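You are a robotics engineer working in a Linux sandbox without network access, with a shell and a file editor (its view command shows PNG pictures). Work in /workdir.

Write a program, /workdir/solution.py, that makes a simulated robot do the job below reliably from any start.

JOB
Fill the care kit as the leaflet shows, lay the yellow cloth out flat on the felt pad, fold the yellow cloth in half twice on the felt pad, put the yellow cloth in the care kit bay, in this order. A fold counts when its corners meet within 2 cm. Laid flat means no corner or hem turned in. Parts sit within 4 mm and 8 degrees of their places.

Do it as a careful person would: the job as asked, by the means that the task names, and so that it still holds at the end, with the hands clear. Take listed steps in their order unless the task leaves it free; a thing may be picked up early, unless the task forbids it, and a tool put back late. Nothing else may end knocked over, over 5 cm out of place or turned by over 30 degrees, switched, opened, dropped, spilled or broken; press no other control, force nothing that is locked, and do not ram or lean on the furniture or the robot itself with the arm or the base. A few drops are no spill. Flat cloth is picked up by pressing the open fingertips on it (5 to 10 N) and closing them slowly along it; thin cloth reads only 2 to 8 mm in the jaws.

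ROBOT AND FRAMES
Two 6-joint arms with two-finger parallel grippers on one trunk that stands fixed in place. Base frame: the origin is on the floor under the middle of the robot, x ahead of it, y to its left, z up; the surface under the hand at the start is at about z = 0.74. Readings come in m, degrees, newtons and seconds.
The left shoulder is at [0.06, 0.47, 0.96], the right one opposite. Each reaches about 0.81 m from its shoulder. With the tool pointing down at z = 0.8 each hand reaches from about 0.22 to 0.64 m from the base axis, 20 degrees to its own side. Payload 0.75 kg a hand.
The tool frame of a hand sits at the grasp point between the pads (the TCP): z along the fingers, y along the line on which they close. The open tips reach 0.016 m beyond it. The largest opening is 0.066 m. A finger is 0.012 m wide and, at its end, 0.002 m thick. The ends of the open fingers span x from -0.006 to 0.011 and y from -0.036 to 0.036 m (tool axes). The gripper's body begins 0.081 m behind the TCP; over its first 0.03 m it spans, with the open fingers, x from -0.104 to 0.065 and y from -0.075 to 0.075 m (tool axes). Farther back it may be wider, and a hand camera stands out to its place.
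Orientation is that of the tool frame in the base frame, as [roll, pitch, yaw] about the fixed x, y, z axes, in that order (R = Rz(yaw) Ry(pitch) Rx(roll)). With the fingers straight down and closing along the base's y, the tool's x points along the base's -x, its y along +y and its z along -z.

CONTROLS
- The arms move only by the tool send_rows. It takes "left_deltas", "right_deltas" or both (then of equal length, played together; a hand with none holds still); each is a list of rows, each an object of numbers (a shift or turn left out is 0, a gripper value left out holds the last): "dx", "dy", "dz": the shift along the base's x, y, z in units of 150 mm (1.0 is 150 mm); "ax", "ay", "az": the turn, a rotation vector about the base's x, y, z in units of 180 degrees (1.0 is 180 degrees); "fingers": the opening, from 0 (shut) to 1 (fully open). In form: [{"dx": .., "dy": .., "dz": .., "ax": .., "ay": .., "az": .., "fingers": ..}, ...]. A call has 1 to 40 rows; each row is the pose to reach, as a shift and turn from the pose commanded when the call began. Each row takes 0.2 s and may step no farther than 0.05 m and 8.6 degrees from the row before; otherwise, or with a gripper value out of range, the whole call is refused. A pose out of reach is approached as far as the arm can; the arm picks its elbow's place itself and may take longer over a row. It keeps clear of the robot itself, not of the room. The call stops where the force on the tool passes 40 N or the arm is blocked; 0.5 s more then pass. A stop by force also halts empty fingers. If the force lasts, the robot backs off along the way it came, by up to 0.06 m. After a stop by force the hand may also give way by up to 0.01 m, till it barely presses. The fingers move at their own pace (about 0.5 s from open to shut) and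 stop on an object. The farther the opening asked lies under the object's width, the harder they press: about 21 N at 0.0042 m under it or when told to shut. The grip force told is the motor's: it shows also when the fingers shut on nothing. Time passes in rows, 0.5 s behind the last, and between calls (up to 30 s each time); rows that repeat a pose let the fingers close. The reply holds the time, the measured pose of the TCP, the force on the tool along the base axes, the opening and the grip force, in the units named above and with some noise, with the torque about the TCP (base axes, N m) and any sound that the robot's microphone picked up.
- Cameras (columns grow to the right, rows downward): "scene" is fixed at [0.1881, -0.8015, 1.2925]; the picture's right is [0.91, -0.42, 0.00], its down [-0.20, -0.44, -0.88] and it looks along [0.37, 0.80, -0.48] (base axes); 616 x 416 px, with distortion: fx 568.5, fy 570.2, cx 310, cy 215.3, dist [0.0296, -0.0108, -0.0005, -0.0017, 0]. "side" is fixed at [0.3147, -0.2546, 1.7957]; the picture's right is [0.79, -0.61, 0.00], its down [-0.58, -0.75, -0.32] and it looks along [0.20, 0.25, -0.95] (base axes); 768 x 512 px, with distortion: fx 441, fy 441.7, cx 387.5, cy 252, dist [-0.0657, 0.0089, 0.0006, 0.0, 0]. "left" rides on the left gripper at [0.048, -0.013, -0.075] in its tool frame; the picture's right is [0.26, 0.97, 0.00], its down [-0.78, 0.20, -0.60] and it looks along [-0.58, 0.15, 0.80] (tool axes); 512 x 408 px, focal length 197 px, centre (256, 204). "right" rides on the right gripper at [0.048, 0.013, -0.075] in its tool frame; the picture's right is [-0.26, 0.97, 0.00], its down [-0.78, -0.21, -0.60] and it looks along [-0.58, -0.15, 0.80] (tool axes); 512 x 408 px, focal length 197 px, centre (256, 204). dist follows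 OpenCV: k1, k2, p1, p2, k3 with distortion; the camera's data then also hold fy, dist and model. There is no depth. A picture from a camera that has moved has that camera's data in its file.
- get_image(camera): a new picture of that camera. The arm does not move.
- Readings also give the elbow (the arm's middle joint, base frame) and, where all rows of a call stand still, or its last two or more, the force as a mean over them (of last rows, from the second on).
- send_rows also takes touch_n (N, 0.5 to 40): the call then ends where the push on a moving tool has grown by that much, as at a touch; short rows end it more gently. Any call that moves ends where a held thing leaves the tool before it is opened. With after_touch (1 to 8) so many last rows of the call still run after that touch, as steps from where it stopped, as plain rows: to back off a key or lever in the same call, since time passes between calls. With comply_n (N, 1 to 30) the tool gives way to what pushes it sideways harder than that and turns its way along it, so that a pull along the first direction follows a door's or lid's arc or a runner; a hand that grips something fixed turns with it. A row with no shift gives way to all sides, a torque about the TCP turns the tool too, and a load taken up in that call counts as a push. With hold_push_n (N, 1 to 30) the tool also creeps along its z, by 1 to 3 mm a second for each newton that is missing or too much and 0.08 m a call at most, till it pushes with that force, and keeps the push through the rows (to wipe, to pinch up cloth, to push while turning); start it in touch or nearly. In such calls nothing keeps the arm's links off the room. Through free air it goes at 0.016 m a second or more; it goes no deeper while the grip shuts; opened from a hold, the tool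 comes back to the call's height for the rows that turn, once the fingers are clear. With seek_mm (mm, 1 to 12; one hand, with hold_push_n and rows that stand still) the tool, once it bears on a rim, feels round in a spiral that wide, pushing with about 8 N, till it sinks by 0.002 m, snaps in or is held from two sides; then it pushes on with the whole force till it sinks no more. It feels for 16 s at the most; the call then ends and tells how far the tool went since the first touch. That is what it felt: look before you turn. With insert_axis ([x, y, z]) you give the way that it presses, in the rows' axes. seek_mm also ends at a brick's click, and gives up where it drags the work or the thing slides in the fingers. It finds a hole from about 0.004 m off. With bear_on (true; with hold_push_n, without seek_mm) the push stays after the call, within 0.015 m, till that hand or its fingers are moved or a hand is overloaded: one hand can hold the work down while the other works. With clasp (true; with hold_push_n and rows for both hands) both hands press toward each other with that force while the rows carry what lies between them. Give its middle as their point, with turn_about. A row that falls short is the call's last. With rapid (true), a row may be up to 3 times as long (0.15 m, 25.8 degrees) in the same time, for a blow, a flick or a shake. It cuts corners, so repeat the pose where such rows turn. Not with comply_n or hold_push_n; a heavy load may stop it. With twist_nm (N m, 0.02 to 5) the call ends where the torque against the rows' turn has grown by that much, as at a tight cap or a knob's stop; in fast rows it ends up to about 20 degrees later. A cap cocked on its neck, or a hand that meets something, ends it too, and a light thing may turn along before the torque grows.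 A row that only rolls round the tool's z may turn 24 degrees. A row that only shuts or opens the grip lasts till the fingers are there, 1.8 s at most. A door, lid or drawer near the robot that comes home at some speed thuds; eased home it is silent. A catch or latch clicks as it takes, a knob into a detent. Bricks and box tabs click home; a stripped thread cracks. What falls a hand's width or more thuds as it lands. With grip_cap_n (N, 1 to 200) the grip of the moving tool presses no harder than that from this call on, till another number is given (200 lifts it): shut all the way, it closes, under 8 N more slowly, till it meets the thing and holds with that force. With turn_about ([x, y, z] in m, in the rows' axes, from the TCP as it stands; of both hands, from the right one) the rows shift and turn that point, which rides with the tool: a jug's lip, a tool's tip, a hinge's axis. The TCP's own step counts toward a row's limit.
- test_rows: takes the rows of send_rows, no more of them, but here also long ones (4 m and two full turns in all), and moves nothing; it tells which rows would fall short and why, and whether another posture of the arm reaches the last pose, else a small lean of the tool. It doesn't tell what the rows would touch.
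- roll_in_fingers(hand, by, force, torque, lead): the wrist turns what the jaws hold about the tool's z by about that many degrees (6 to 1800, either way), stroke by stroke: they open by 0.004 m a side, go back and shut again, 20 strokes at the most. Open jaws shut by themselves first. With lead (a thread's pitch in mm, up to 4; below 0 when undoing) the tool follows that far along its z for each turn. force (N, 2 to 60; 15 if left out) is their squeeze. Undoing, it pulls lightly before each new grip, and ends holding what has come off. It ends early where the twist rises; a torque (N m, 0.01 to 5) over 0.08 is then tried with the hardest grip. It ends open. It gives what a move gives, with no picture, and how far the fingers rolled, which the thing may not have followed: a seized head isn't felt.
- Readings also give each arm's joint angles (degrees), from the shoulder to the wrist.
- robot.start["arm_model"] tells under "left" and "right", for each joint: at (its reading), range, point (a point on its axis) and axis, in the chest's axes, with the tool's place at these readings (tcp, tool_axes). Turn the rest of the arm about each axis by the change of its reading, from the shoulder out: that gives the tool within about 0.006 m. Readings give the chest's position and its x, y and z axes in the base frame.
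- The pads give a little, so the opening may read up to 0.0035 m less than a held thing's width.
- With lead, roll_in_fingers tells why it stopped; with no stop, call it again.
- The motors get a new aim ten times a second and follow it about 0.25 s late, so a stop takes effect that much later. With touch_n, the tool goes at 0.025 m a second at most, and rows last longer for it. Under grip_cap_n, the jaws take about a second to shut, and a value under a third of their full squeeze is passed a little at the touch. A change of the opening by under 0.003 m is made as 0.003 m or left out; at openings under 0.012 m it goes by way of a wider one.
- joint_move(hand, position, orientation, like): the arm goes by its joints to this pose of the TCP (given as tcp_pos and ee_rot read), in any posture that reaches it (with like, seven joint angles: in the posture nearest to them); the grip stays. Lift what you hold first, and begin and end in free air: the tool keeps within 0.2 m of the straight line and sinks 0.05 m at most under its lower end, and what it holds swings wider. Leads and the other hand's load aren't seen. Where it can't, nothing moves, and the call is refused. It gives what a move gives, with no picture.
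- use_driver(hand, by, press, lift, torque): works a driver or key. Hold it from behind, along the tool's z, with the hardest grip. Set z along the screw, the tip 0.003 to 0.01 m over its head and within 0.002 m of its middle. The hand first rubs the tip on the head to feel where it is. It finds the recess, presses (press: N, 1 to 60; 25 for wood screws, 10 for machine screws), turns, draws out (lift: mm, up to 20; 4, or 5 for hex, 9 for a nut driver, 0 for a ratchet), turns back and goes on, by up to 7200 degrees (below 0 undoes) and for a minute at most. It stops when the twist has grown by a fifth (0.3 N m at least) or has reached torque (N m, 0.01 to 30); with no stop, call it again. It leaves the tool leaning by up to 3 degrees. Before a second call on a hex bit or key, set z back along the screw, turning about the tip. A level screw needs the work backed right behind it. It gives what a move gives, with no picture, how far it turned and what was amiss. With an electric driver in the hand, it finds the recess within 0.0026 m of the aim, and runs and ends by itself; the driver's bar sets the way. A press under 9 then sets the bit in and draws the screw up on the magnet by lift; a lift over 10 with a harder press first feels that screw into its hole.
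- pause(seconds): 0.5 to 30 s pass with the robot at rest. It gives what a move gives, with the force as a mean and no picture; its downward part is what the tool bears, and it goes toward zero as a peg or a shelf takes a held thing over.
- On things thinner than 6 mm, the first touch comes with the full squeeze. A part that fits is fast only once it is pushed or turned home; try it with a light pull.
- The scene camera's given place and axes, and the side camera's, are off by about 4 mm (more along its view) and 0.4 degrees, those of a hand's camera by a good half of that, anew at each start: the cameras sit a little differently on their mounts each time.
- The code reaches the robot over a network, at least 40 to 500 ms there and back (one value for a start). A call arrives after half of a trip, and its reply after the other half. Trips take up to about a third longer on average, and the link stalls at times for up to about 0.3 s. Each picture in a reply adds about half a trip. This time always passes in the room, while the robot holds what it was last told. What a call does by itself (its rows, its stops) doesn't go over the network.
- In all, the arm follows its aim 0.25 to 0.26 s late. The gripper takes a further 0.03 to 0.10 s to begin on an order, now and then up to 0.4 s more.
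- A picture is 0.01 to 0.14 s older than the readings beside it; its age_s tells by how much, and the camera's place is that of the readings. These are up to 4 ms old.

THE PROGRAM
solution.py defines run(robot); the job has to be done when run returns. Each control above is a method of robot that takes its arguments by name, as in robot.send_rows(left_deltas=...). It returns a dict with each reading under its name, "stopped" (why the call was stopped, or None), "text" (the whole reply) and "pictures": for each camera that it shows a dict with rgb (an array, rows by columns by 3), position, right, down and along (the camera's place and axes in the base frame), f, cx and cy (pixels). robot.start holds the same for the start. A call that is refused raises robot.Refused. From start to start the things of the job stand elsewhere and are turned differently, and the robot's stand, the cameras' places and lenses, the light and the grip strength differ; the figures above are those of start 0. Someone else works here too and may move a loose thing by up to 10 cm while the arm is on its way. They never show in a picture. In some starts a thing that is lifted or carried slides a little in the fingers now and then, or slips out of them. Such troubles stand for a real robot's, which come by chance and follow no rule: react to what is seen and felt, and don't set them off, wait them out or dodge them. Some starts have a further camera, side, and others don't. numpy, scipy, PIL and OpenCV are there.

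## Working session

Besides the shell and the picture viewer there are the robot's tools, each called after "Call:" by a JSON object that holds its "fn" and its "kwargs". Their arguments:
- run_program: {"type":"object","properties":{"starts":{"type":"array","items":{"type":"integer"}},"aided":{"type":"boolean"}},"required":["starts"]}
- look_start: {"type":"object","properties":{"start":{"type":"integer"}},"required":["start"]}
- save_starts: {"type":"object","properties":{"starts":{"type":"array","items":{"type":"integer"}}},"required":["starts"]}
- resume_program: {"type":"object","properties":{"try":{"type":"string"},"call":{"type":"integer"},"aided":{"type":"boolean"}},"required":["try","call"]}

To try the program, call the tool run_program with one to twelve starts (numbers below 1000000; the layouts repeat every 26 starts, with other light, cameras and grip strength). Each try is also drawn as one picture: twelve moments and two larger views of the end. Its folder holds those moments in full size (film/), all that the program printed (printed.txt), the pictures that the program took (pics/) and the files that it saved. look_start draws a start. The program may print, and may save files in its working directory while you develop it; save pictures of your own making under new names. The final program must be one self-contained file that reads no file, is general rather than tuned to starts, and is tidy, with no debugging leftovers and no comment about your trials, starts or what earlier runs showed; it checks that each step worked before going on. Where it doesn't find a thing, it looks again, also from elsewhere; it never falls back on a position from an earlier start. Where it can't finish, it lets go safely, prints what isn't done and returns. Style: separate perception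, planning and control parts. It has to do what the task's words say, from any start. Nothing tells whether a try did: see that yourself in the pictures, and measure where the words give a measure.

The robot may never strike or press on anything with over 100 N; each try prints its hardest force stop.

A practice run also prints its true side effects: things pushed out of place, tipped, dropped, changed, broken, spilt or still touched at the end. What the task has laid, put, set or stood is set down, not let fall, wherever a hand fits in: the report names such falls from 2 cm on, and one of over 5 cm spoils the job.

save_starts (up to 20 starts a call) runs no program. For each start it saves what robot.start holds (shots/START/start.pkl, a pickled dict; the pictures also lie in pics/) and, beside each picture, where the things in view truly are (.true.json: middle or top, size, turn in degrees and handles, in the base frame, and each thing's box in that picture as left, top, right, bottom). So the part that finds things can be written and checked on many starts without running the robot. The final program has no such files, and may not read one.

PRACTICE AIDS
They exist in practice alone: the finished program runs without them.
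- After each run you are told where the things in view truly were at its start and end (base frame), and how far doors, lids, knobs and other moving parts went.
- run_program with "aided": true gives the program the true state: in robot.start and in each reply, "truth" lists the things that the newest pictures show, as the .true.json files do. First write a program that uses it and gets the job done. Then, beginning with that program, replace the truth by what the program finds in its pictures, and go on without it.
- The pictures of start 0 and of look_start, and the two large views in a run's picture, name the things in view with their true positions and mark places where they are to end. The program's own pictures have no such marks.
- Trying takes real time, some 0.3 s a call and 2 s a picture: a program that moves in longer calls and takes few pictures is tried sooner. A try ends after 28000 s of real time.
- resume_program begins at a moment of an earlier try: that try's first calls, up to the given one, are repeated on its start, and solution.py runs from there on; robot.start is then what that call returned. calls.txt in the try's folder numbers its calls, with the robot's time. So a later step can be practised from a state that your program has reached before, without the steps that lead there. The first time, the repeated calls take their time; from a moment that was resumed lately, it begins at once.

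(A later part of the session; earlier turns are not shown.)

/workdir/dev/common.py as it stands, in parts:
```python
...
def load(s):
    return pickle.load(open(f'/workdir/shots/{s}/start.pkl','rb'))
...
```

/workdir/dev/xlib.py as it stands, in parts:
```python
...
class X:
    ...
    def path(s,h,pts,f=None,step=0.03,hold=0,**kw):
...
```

```bash
cd /workdir/dev; cat common.py; grep -l plan_carry t*.py; cat dbg.py; python - <<'E'
import json
T=json.load(open('/workdir/shots/3/pics/000_side.true.json')) if __import__('os').path.exists('/workdir/shots/3/pics/000_side.true.json') else None
import glob; print(glob.glob('/workdir/shots/3/*'),glob.glob('/workdir/shots/3/*/*'))
E
for s in 6 15 17; do grep -E "TRUE|^[a-z]|down|floor" ../runs/023_start$s/log.txt | cut -c1-100 | tr '\n' ';'; tail -4 ../runs/023_start$s/printed.txt; done
```

```text
import pickle, json, numpy as np, cv2, glob, os
def load(s):
    return pickle.load(open(f'/workdir/shots/{s}/start.pkl','rb'))
def truth(s):
    d={}
    for f in glob.glob(f'/workdir/shots/{s}/pics/*.true.json'):
        for t in json.load(open(f))['things']: d[t['name']]=t
    return d
def save(name,rgb): cv2.imwrite(f'/workdir/view/{name}.png',cv2.cvtColor(np.ascontiguousarray(rgb),cv2.COLOR_RGB2BGR))
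def sheet(ims,cols,size=None):
    if size: ims=[cv2.resize(i,size,interpolation=cv2.INTER_AREA) for i in ims]
    h=max(i.shape[0] for i in ims); w=max(i.shape[1] for i in ims)
    rows=(len(ims)+cols-1)//cols
    out=np.zeros((rows*h,cols*w,3),np.uint8)
    for k,i in enumerate(ims):
        if i.ndim==2: i=np.dstack([i]*3)
        out[(k//cols)*h:(k//cols)*h+i.shape[0],(k%cols)*w:(k%cols)*w+i.shape[1]]=i
    return out
t15.py
t21.py
"""records every edge fit for later viewing (development only)"""
import lib,pickle,numpy as np,sys
FITS=[]; _f=lib.fit_outline
def fit_outline(view,outline,pose,basis,*a,**k):
    r=_f(view,outline,pose,basis,*a,**k)
    if not hasattr(view,'u8'): view.u8=np.clip(view.rgb,0,255).astype(np.uint8)
    FITS.append(dict(who=sys._getframe(1).f_code.co_name,im=view.u8,pts=view.project(r.pose.apply(outline.points)).astype(np.float32),sup=r.support,cam=view.pose,pose=r.pose,start=pose,basis=basis,clear=view.clear>0))
    return r
lib.fit_outline=fit_outline
def dump(): pickle.dump(FITS,open('fits.pkl','wb'))
CASES=[]
def name_of(shape): return [n for n,s in lib.SHAPES.items() if s is shape][0]
def pack(view): return dict(rgb=view.rgb.astype(np.float16),cam=view.pose,clear=view.clear>0)
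_r=lib.Scene.refine; _h=lib.Scene.fit_held
def refine(s,name,view,*a,**k):
    c=dict(kind='refine',name=name,things={n:t.pose for n,t in s.things.items()},**pack(view)); r=_r(s,name,view,*a,**k); c['out']=s.things[name].pose if name in s.things else None; CASES.append(c); return r
def fit_held(s,tool,view,held):
    r=_h(s,tool,view,held); CASES.append(dict(kind='held',name=name_of(held.shape),tool=tool,held=held.pose,out=r and r.pose,things={n:t.pose for n,t in s.things.items()},**pack(view))); return r
lib.Scene.refine=refine; lib.Scene.fit_held=fit_held
def dump(): pickle.dump(FITS,open('fits.pkl','wb')); pickle.dump(CASES,open('cases.pkl','wb'))
['/workdir/shots/3/start.pkl', '/workdir/shots/3/pics'] ['/workdir/shots/3/pics/000_scene.png', '/workdir/shots/3/pics/000_left.json', '/workdir/shots/3/pics/000_left.png', '/workdir/shots/3/pics/000_side.true.json', '/workdir/shots/3/pics/000_scene.json', '/workdir/shots/3/pics/000_scene.true.json', '/workdir/shots/3/pics/000_right.true.json', '/workdir/shots/3/pics/000_right.png', '/workdir/shots/3/pics/000_left.true.json', '/workdir/shots/3/pics/000_side.json', '/workdir/shots/3/pics/000_right.json', '/workdir/shots/3/pics/000_side.png']
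Refused: it found no way there; nothing moved
real 278 sim 250.9 calls 155 pics 39
small oil bottle ('right', 0, np.float64(35.0), np.float64(0.047)) 0.9 0.8 True;  down [-0.3 -0.2 -5.5];  floor [0.9 0.4 0.7]; TRUE [117.3  61.2  12. ] 0 4.0 [0.506, -0.164, 0.753] 95.3 68;beeswax tin ('right', 0, np.float64(40.0), np.float64(0.023)) 1.5 4.0 True;  down [-0.1 -0.2 -6.4];  floor [0.3 0.8 0.8]; TRUE [114.9   3.   17. ] 0 39.0 [0.506, -0.164, 0.753] 124.5 88;round wax dauber ('right', 0, np.float64(20.0), np.float64(0.04)) 0.4 0.4 True;  down [ 0.3 -0.6 -5.8];  floor [ 0.5 -0.2  0.1]; TRUE [115.5 -58.4  12. ] 0 -27.0 [0.506, -0.164, 0.753] 158.3 112;cork rubbing block ('right', 0, np.float64(10.0), np.float64(0.028)) 0.5 2.9 True;  down [ 0.8 -0.3 -2.5];  floor [1.5 3.8 4.6];  down [-0.6  0.  -6.8];  floor [0.1 1.1 4. ];  down [ 2.8 -3.   3.9];  down [ 0.6  0.3 -4. ];  floor [ 1.2 -0.8  6. ];  down [-0.1 -1.2 -3. ];  File "/workdir/dev/lib.py", line 1343, in line
    raise Interrupted("a pose on the way is out of reach")
lib.Interrupted: a pose on the way is out of reach
real 264 sim 218.6 calls 156 pics 38
Refused: it found no way there; nothing moved
real 227 sim 196.9 calls 147 pics 37
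```

```bash
cd /workdir/dev; wc -l src/*.py cz.py m_*.py build.py ed.py; cat src/a_geometry.py src/b_models.py
```

```text
   196 src/a_geometry.py
   295 src/b_models.py
   606 src/c_perception.py
   161 src/c_sight.py
   203 src/d_planning.py
   298 src/d_zcloth.py
   160 src/e_control.py
   200 src/e_zcloth.py
   157 src/f_job.py
   247 src/g_cloth.py
    77 cz.py
    11 m_c0.py
     6 m_c1.py
     8 m_c2.py
    18 m_c3.py
     8 m_d1.py
    34 m_d2.py
    22 m_d3.py
     8 m_d4.py
    13 m_fill.py
    11 m_r.py
    18 m_settle.py
    24 m_survey.py
    26 m_x.py
     6 build.py
     6 ed.py
  2819 total
import itertools
import re
from contextlib import suppress
from dataclasses import dataclass

import cv2
import numpy as np
from scipy import ndimage
from scipy.optimize import linear_sum_assignment
from scipy.spatial.distance import cdist
from scipy.spatial.transform import Rotation

# ======================================================================================
# Geometry and kinematics
# ======================================================================================

UP = np.array([0.0, 0.0, 1.0])
DEG = np.pi / 180


def unit(v):
    v = np.asarray(v, float)
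    return v / (np.linalg.norm(v, axis=-1, keepdims=True) + 1e-12)


def wrap(angle, period=2 * np.pi):
    return (angle + period / 2) % period - period / 2


def _plane_turn(angle, i, j):
    angle = np.asarray(angle, float)
    R = np.zeros(angle.shape + (3, 3))
    R[..., 3 - i - j, 3 - i - j] = 1
    R[..., i, i] = R[..., j, j] = np.cos(angle)
    R[..., j, i] = np.sin(angle)
    R[..., i, j] = -np.sin(angle)
    return R


def rot_y(angle):
    return _plane_turn(angle, 2, 0)


def rot_z(angle):
    return _plane_turn(angle, 0, 1)


def rot_exp(vector):
    return Rotation.from_rotvec(vector).as_matrix()


def rot_log(R):
    return Rotation.from_matrix(R).as_rotvec()


def heading_vector(angle):
    return np.array([np.cos(angle), np.sin(angle), 0.0])


def tool_rotation(heading, lean):
    """Fingers down, closing level and across `heading`, their tips swung toward it by `lean`."""
    return rot_z(heading) @ rot_y(np.pi - np.asarray(lean, float))


@dataclass
class Pose:
    R: np.ndarray
    p: np.ndarray

    def __matmul__(self, other):
        return Pose(self.R @ other.R, self.R @ other.p + self.p)

    def inverse(self):
        return Pose(self.R.T, -self.R.T @ self.p)

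    def apply(self, points):
        return np.asarray(points) @ self.R.T + self.p

    def local(self, points):
        return (np.asarray(points) - self.p) @ self.R

    def shifted(self, shift):
        return Pose(self.R, self.p + shift)

    def raised(self, height):
        return self.shifted(UP * height)

    def nudged(self, step):
        """Turned about its own origin by step[:3] and shifted by step[3:], in the parent's axes."""
        return Pose(rot_exp(step[:3]) @ self.R, self.p + step[3:])

    def step_to(self, other):
        return np.r_[rot_log(other.R @ self.R.T), other.p - self.p]

    @property
    def yaw(self):
        return np.arctan2(self.R[1, 0], self.R[0, 0])


def upright(x, y, z, yaw=0.0):
    return Pose(rot_z(yaw), np.array([x, y, z], float))


def freedom(pose, turns=(), shifts=(), pivot=None):
    """Nudges of a pose, one a column: turns about axes through a pivot, and shifts."""
    arm = np.zeros(3) if pivot is None else pose.p - pivot
    columns = [np.r_[turn, np.cross(turn, arm)] for turn in turns]
    return np.array(columns + [np.r_[0, 0, 0, shift] for shift in shifts]).T


def sliding(pose, shift, turn):
    """The freedom of a thing that rests on a level surface."""
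    return freedom(pose, [UP * turn], np.eye(3)[:2] * shift)


class Kinematics:
    """One arm: waist, shoulder, elbow and a spherical wrist. Joint values are its readings in radians."""

    JOINTS = [0, 1, 3, 4, 5, 6]
    REACH = 0.600
    INWARD = 78 * DEG                          # beyond this the forearm meets the trunk
    EASY = np.array([0, 0, 0, 0, 1.0, 0])      # picks the posture with the wrist bent downward

    def __init__(self, model, chest):
        points = np.array(model["point"]) + chest
        self.side = float(np.sign(model["axis"][0][2]))
        self.shoulder = points[1]
        upper = points[3] - points[1]
        self.upper = np.linalg.norm(upper)
        self.fore = np.linalg.norm(points[5] - points[3])
        self.hand = np.linalg.norm(np.array(model["tcp"]) + chest - points[5])
        outward = upper @ heading_vector(self.side * model["at"][0] * DEG)
        self.crook = np.arctan2(outward, upper[2]) - model["at"][1] * DEG
        self.limits = np.array(model["range"])[self.JOINTS] * DEG
        self.limits[0, 1] = self.INWARD

    def chain(self, q):
        """Joint axes, points on them, tool rotation and TCP, for one posture or an array of them."""
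        q = np.asarray(q, float)
        waist = rot_z(self.side * q[..., 0])
        upper = waist @ rot_y(q[..., 1] + self.crook)
        fore = waist @ rot_y(q[..., 1] + q[..., 2])
        rolled = fore @ rot_z(self.side * q[..., 3])
        tool = rolled @ rot_y(q[..., 4]) @ rot_z(self.side * q[..., 5])
        elbow = self.shoulder + self.upper * upper[..., 2]
        wrist = elbow + self.fore * fore[..., 2]
        shoulder = np.broadcast_to(self.shoulder, elbow.shape)
        axes = [self.side * waist[..., 2], waist[..., 1], waist[..., 1],
                self.side * fore[..., 2], rolled[..., 1], self.side * tool[..., 2]]
        points = [shoulder, shoulder, elbow, wrist, wrist, wrist]
        return np.stack(axes, -2), np.stack(points, -2), tool, wrist + self.hand * tool[..., 2]

    def forward(self, q):
        return Pose(*self.chain(q)[2:])

    def jacobian(self, q):
        axes, points, _, tcp = self.chain(q)
        return np.vstack([axes.T, np.cross(axes, tcp - points).T])

    def postures(self, R, p):
        """Both elbow-up postures for tool poses, shape (..., 2, 6), and the wrist's distance from the shoulder."""
        w = p - self.hand * R[..., 2] - self.shoulder
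        azimuth = np.arctan2(w[..., 1], w[..., 0])
        span = np.linalg.norm(w, axis=-1)
        cosine = (span ** 2 - self.upper ** 2 - self.fore ** 2) / (2 * self.upper * self.fore)
        bend = np.arccos(np.clip(cosine, -1, 1))
        upper = np.arctan2(np.hypot(w[..., 0], w[..., 1]), w[..., 2]) - np.arctan2(
            self.fore * np.sin(bend), self.upper + self.fore * np.cos(bend))
        M = np.swapaxes(rot_z(azimuth) @ rot_y(upper + bend), -1, -2) @ R
        pitch = np.arccos(np.clip(M[..., 2, 2], -1, 1))
        roll = np.arctan2(M[..., 1, 2], M[..., 0, 2])
        spin = np.arctan2(M[..., 2, 1], -M[..., 2, 0])
        arm = [self.side * azimuth, upper - self.crook, bend + self.crook]
        plain = np.stack(arm + [self.side * roll, pitch, self.side * spin], -1)
        flipped = np.stack(arm + [wrap(self.side * roll + np.pi), -pitch, wrap(self.side * spin + np.pi)], -1)
        return np.stack([plain, flipped], -2), span

    def within_limits(self, q, margin=3 * DEG):
        return np.all((q > self.limits[:, 0] + margin) & (q < self.limits[:, 1] - margin), axis=-1)

    def inverse(self, pose, near, reach=REACH, margin=3 * DEG):
        """The posture for a pose that lies nearest to `near`, or None where there is none."""
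        options, span = self.postures(pose.R, pose.p)
        options = [q for q in options if self.within_limits(q, margin)]
        if span > reach or not options:
            return None
        return min(options, key=lambda q: np.abs(q - near).sum())

    def gravity_torque(self, q):
        axes, points, _, tcp = self.chain(q)
        links = [(0.8, (points[1] + points[2]) / 2, 2), (0.75, (points[2] + points[3]) / 2, 3),
                 (0.6, (points[3] + tcp) / 2, 6)]
        torque = np.zeros(6)
        for mass, centre, carriers in links:
            torque[:carriers] -= 9.81 * mass * (axes * np.cross(centre - points, UP)).sum(1)[:carriers]
        return torque


# ======================================================================================
# Models: the shapes and colours of the things of the job, and of the gripper
# ======================================================================================

TABLE = 0.74
WORK_AREA = np.array([[0.24, -0.66], [0.90, 0.66]])
TABLE_COLOUR = np.array([120.0, 150.0, 176.0])

# Mean and spread of log(red / green), log(blue / green) and log(brightness), with the table at TABLE_COLOUR.
MATERIALS = {
    "table": ([-0.20, 0.15, 5.02], [0.030, 0.022, 0.20]),
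    "felt": ([-0.02, -0.01, 4.70], [0.028, 0.028, 0.15]),
    "wood": ([0.20, -0.31, 5.12], [0.080, 0.075, 0.33]),
    "cork": ([0.16, -0.29, 5.10], [0.060, 0.090, 0.33]),
    "paper": ([0.00, -0.03, 5.42], [0.030, 0.040, 0.17]),
    "label": ([0.00, -0.03, 5.00], [0.035, 0.035, 0.42]),
    "cloth": ([0.19, -0.91, 5.02], [0.055, 0.200, 0.25]),
    "amber": ([0.42, -0.40, 4.35], [0.170, 0.300, 0.35]),
    "black": ([-0.02, -0.02, 3.95], [0.050, 0.050, 0.40]),
    "lid": ([-0.38, -0.16, 4.62], [0.110, 0.060, 0.28]),
    "steel": ([-0.11, 0.06, 4.62], [0.080, 0.070, 0.25]),
    "handle": ([0.40, -0.28, 4.28], [0.110, 0.160, 0.25]),
    "brass": ([0.19, -0.62, 4.55], [0.080, 0.180, 0.20]),
    "bristle": ([0.04, -0.17, 5.28], [0.050, 0.090, 0.25]),
    "green": ([-0.22, -0.20, 4.85], [0.045, 0.035, 0.30]),
    "cream": ([0.04, -0.24, 5.12], [0.045, 0.100, 0.35]),
    "orange": ([0.47, -0.60, 4.70], [0.100, 0.150, 0.35]),
    "red": ([0.68, -0.17, 4.35], [0.170, 0.090, 0.35]),
}


@dataclass
class Outline:
    """Points on edges. `contrast` weighs the colours so that they rise toward an edge's left, seen
    from above; where it is zero, any change of colour counts."""

    points: np.ndarray
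    along: np.ndarray
    contrast: np.ndarray

    def where(self, keep):
        return Outline(self.points[keep], self.along[keep], self.contrast[keep])

    @staticmethod
    def of_lines(corners, spacing, contrast=(0, 0, 0)):
        points, along = [], []
        for a, b in zip(corners[:-1], corners[1:]):
            count = max(1, round(np.linalg.norm(b - a) / spacing))
            points += [a + (b - a) * (i + 1) / (count + 1) for i in range(count)]
            along += [unit(b - a)] * count
        return Outline(np.array(points), np.array(along), np.tile(np.array(contrast, float), (len(points), 1)))

    @staticmethod
    def join(outlines):
        return Outline(*[np.vstack([getattr(o, name) for o in outlines]) for name in ("points", "along", "contrast")])


@dataclass
class Solid:
    """An upright prism. `half` is (radius,) or the half sides of a rectangle. Its lower and upper rims
    show as edges, set in by their bevels, unless those are None."""

    material: str
    bottom: float
    top: float
    half: tuple
    centre: tuple = (0.0, 0.0)
    bevels: tuple = (0.0003, 0.0003)

    @property
    def round(self):
        return len(self.half) == 1

    def rim(self, height, inset=0.0):
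        """The corners round the prism, anticlockwise, the first one repeated."""
        if self.round:
            angles = np.linspace(0, 2 * np.pi, 41)
            corners = np.c_[np.cos(angles), np.sin(angles)]
        else:
            corners = np.array([[1, 1], [-1, 1], [-1, -1], [1, -1], [1, 1]])
        return np.c_[corners * np.subtract(self.half, inset) + self.centre, np.full(len(corners), height)]

    def distance(self, points):
        flat = np.abs(points[..., :2] - self.centre)
        if self.round:
            side = np.hypot(flat[..., 0], flat[..., 1]) - self.half[0]
        else:
            side = np.maximum(flat[..., 0] - self.half[0], flat[..., 1] - self.half[1])
        end = np.maximum(self.bottom - points[..., 2], points[..., 2] - self.top)
        return np.where((side > 0) & (end > 0), np.hypot(side, end), np.maximum(side, end))

    def skin(self, spacing):
        """Patches of the surface: their middles, and their outward normals times their areas."""
        points, faces = [], []
        rim = self.rim(0)[::2] if self.round else self.rim(0)
        layers = max(1, round((self.top - self.bottom) / spacing))
        for a, b in zip(rim[:-1], rim[1:]):
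            count = max(1, round(np.linalg.norm(b - a) / spacing))
            for i, j in itertools.product(range(count), range(layers)):
                height = self.bottom + (self.top - self.bottom) * (j + 0.5) / layers
                points.append(a + (b - a) * (i + 0.5) / count + UP * height)
                faces.append(np.cross(b - a, UP) / count * (self.top - self.bottom) / layers)
        sides = 2 * np.resize(self.half, 2)
        counts = np.maximum(2, np.round(sides / spacing)).astype(int)
        for cell in itertools.product(*map(range, counts)):
            place = ((np.array(cell) + 0.5) / counts - 0.5) * sides
            if not self.round or np.hypot(*place) < self.half[0]:
                points += [np.r_[place + self.centre, self.top], np.r_[place + self.centre, self.bottom]]
                faces += [UP * np.prod(sides / counts), -UP * np.prod(sides / counts)]
        return np.array(points), np.array(faces)

    def outline(self, eye, spacing):
        """The edges and outlines that face an eye."""
        inset = 0.0 if self.round else self.bevels[0]
        low, high = self.rim(self.bottom + 0.001, inset), self.rim(self.top - 0.001, inset)
        facing = (np.cross(np.diff(low, axis=0), UP) * (eye - low[:-1])).sum(1) > 0
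        sides = (facing != np.roll(facing, 1)) | (facing & (not self.round))
        lines = [np.array([low[i], high[i]]) for i in np.flatnonzero(sides) if any(self.bevels)]
        for height, bevel, whole in zip((self.bottom, self.top), self.bevels, (eye[2] < self.bottom, eye[2] > self.top)):
            if bevel is not None:
                rim = self.rim(height, bevel)
                lines += [rim[i:i + 2] for i in np.flatnonzero(facing | whole)]
        return [Outline.of_lines(line, spacing) for line in lines]


class Shape:
    """Solids stacked in a frame whose origin is the middle of the foot."""

    def __init__(self, solids, spacing=0.003, markings=None):
        self.solids, self.markings = solids, markings
        self.height = max(solid.top for solid in solids)
        self.radius = max(np.linalg.norm(solid.half) for solid in solids)
        self.extent = np.hypot(self.radius, self.height / 2)
        self.round = all(solid.round for solid in solids)
        self.corners = np.vstack([solid.rim(z) for solid in solids for z in (solid.bottom, solid.top)])
        self.skin = []
        for solid in solids:
            points, faces = solid.skin(spacing)
            bare = self.distance(points + 0.0005 * unit(faces)) > 0
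            self.skin.append((solid.material, points[bare], faces[bare]))

    def distance(self, points):
        return np.min([solid.distance(points) for solid in self.solids], axis=0)

    def rests(self):
        """Its ways to lie on the table other than upright, as poses with its middle over the origin."""
        turns = [rot_y(np.pi / 2)]
        if self.round and self.height < self.radius:
            turns.append(rot_y(np.pi))
        elif not self.round and len(set(self.solids[0].half)) > 1:
            turns.append(rot_y(np.pi / 2) @ rot_z(np.pi / 2))
        return [Pose(R, UP * (TABLE - (self.corners @ R[2]).min()) - R[:, 2] * [1, 1, 0] * self.height / 2) for R in turns]

    def outline(self, eye):
        return self.markings or Outline.join([line for solid in self.solids for line in solid.outline(eye, 0.0012)])


@dataclass
class Thing:
    shape: Shape
    pose: Pose

    def distance(self, points):
        return self.shape.distance(self.pose.local(points))

    @property
    def middle(self):
        return self.pose.apply(UP * self.shape.height / 2)

    @property
    def extent(self):
        return self.shape.extent


@dataclass
class Part:
    """A part of the kit, held at one of the heights `grips` over its foot. Its pocket is a hollow in
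    the tray's frame, in which it stands turned by `turn`."""

    name: str
    shape: Shape
    grips: tuple
    pocket: Solid
    turn: float = 0.0
    swatch: tuple = None

    @property
    def symmetry(self):
        """The least turn about its axis that leaves it as it was; zero for a round part."""
        half = self.shape.solids[0].half
        return 0.0 if self.shape.round else np.pi / 2 if half[0] == half[1] else np.pi

    @property
    def seat(self):
        return upright(*self.pocket.centre, self.pocket.bottom, self.turn)

    def width(self, azimuth, height):
        """What the fingers close on when they come from this azimuth."""
        half = next(solid.half for solid in self.shape.solids if solid.top >= height)
        return 2 * (half[0] if self.shape.round else np.abs([np.sin(azimuth), np.cos(azimuth)]) @ half)


TRAY_HEIGHT = 0.026
BAY = Solid("wood", 0.006, TRAY_HEIGHT, (0.088, 0.088), (-0.054, 0.0))


def _pocket(u, v, depth, *half):
    return Solid("wood", TRAY_HEIGHT - depth, TRAY_HEIGHT, half, (u, v))


def _stick(colour, v, swatch):
    shape = Shape([Solid(colour, 0, 0.056, (0.007, 0.007))])
    return Part(f"{colour} filler stick", shape, (0.049,), _pocket(0.068, v, 0.014, 0.0078, 0.0078), swatch=swatch)


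def _turned(*layers):
    """A round shape from layers of (material, top, radius, lower bevel, upper bevel), in millimetres."""
    solids, bottom = [], 0.0
    for material, top, radius, *bevels in layers:
        bevels = tuple(None if bevel is None else bevel / 1000 for bevel in bevels)
        solids.append(Solid(material, bottom, top / 1000, (radius / 1000,), bevels=bevels))
        bottom = top / 1000
    return Shape(solids)


# In the order of the leaflet. A stick's hole is the one beside the swatch of its colour.
PARTS = [
    Part("small oil bottle",
         _turned(("amber", 16.5, 17.2, 0.4, None), ("label", 51.2, 17.3, 0.01, 0.01), ("amber", 59, 17.1, None, None),
                 ("amber", 69.5, 13, None, None), ("black", 86, 10.4, 0.2, 1.5)),
         (0.047, 0.079), _pocket(0.116, 0.062, 0.014, 0.0179)),
    Part("beeswax tin", _turned(("steel", 15.6, 25.2, 0.3, None), ("lid", 23.4, 25.2, 0.2, 0.9)),
         (0.023,), _pocket(0.116, 0.002, 0.009, 0.026)),
    Part("round wax dauber",
         _turned(("handle", 37.7, 12.1, 0.4, 0.01), ("brass", 48, 12.2, None, None), ("bristle", 73, 12.6, None, 0.9)),
         (0.040, 0.062), _pocket(0.116, -0.060, 0.014, 0.01285)),
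    Part("cork rubbing block", Shape([Solid("cork", 0, 0.032, (0.025, 0.014))]),
         (0.028,), _pocket(0.064, -0.056, 0.014, 0.015, 0.026), turn=np.pi / 2),
    _stick("cream", 0.074, (0, 0.5, 0.5)),
    _stick("orange", 0.047, (0, -0.3, -0.7)),
    _stick("red", 0.020, (0, -0.8, -0.2)),
    _stick("black", -0.007, (-0.7, -0.3, 0)),
]


def _tray():
    body, darker = Solid("wood", 0, TRAY_HEIGHT, (0.150, 0.096)), (-0.5, -0.4, -0.1)
    lines = [Outline.of_lines(body.rim(TRAY_HEIGHT), 0.004, (1, 0, -0.3)),
             Outline.of_lines(BAY.rim(TRAY_HEIGHT), 0.004, darker)]
    for part in PARTS:
        lines.append(Outline.of_lines(part.pocket.rim(TRAY_HEIGHT), 0.0015, darker))
        if part.swatch:
            swatch = Solid("wood", 0, 0, (0.006, 0.008), (0.0483, part.pocket.centre[1]))
            lines.append(Outline.of_lines(swatch.rim(TRAY_HEIGHT), 0.002, part.swatch))
    return Shape([body], 0.012, Outline.join(lines))


def _pad():
    body = Solid("felt", 0, 0.003, (0.175, 0.185))
    return Shape([body], 0.02, Outline.of_lines(body.rim(body.top), 0.005, (0.3, -0.3, -1)))


TRAY = _tray()
PAD = _pad()
STICK_BLOCK = Shape([Solid("green", 0, 0.018, (0.048, 0.040))], 0.006)
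STICK_HOLES = np.array([[u, v, 0.006] for u in (-0.025, 0.025) for v in (-0.021, 0.021)])
LEAFLET = Shape([Solid("paper", 0, 0.297, (0.015, 0.21), (0.015, 0))], 0.02)
LEAFLET_REST = Pose(rot_y(27 * DEG), UP * TABLE)
SHAPES = {"tray": TRAY, "pad": PAD, "leaflet": LEAFLET, "stick block": STICK_BLOCK} | {part.name: part.shape for part in PARTS}
STANDING = upright(0, 0, TABLE)
FELT = TABLE + PAD.height
CLOTH_SIDE = 0.28

# One finger in the tool's frame, y counted from its inner face, as two convex pieces.
FINGER = [
    np.array([[7.3, 0.9, 17.3], [7.3, 3, 17.3], [-1.2, 0, 15.5], [-27.9, 7.8, -53.4], [18.1, 6.6, -37.4],
              [14, 14, -14], [19, 19, -30], [-28, 20, -53]]) / 1000,
    np.array([[18, 6.6, -37], [21, 19, -31], [22, 27, -35], [23, 36, -44], [24, 40, -56], [22, 7, -62],
              [-28, 7.8, -53], [-28, 60, -70], [-20, 8, -75]]) / 1000,
]
# The straight edges of the right hand's open fingers that its camera sees against the room.
FINGER_EDGES = np.array([[[-1.2, 32.9, 15.5], [-28.0, 40.5, -53.4]], [[-1.3, -32.9, 15.5], [-27.8, -40.9, -53.4]],
                         [[7.5, 36.1, 17.4], [14.5, 47.2, -13.8]], [[7.5, -36.1, 17.4], [14.4, -47.1, -13.9]]]) / 1000
# The rest of the gripper, as boxes from corner to corner: rail, camera, counterweight and motor.
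GRIPPER = np.array([[[-30, -75, -105], [30, 75, -76]], [[30, -32, -105], [66, 32, -72]],
                    [[-118, -25, -140], [-30, 25, -90]], [[-34, -34, -200], [34, 34, -105]]]) / 1000
# The whole gripper as balls: x, y, z and radius.
BALLS = np.array([[0, -48, -90, 36], [0, 0, -90, 36], [0, 48, -90, 36], [46, 0, -89, 34], [-55, 0, -115, 34],
                  [-95, 0, -115, 34], [0, 0, -135, 45], [0, 0, -185, 45], [0, 0, -50, 28]]) / 1000
FOREARM_RADIUS = 0.04
PADS = np.array([0.002, 0.0, 0.006])       # the point between the fingers that is laid on a part's axis
TIPS = np.array([0.003, 0.0, 0.0165])
OPENING = 0.066
```

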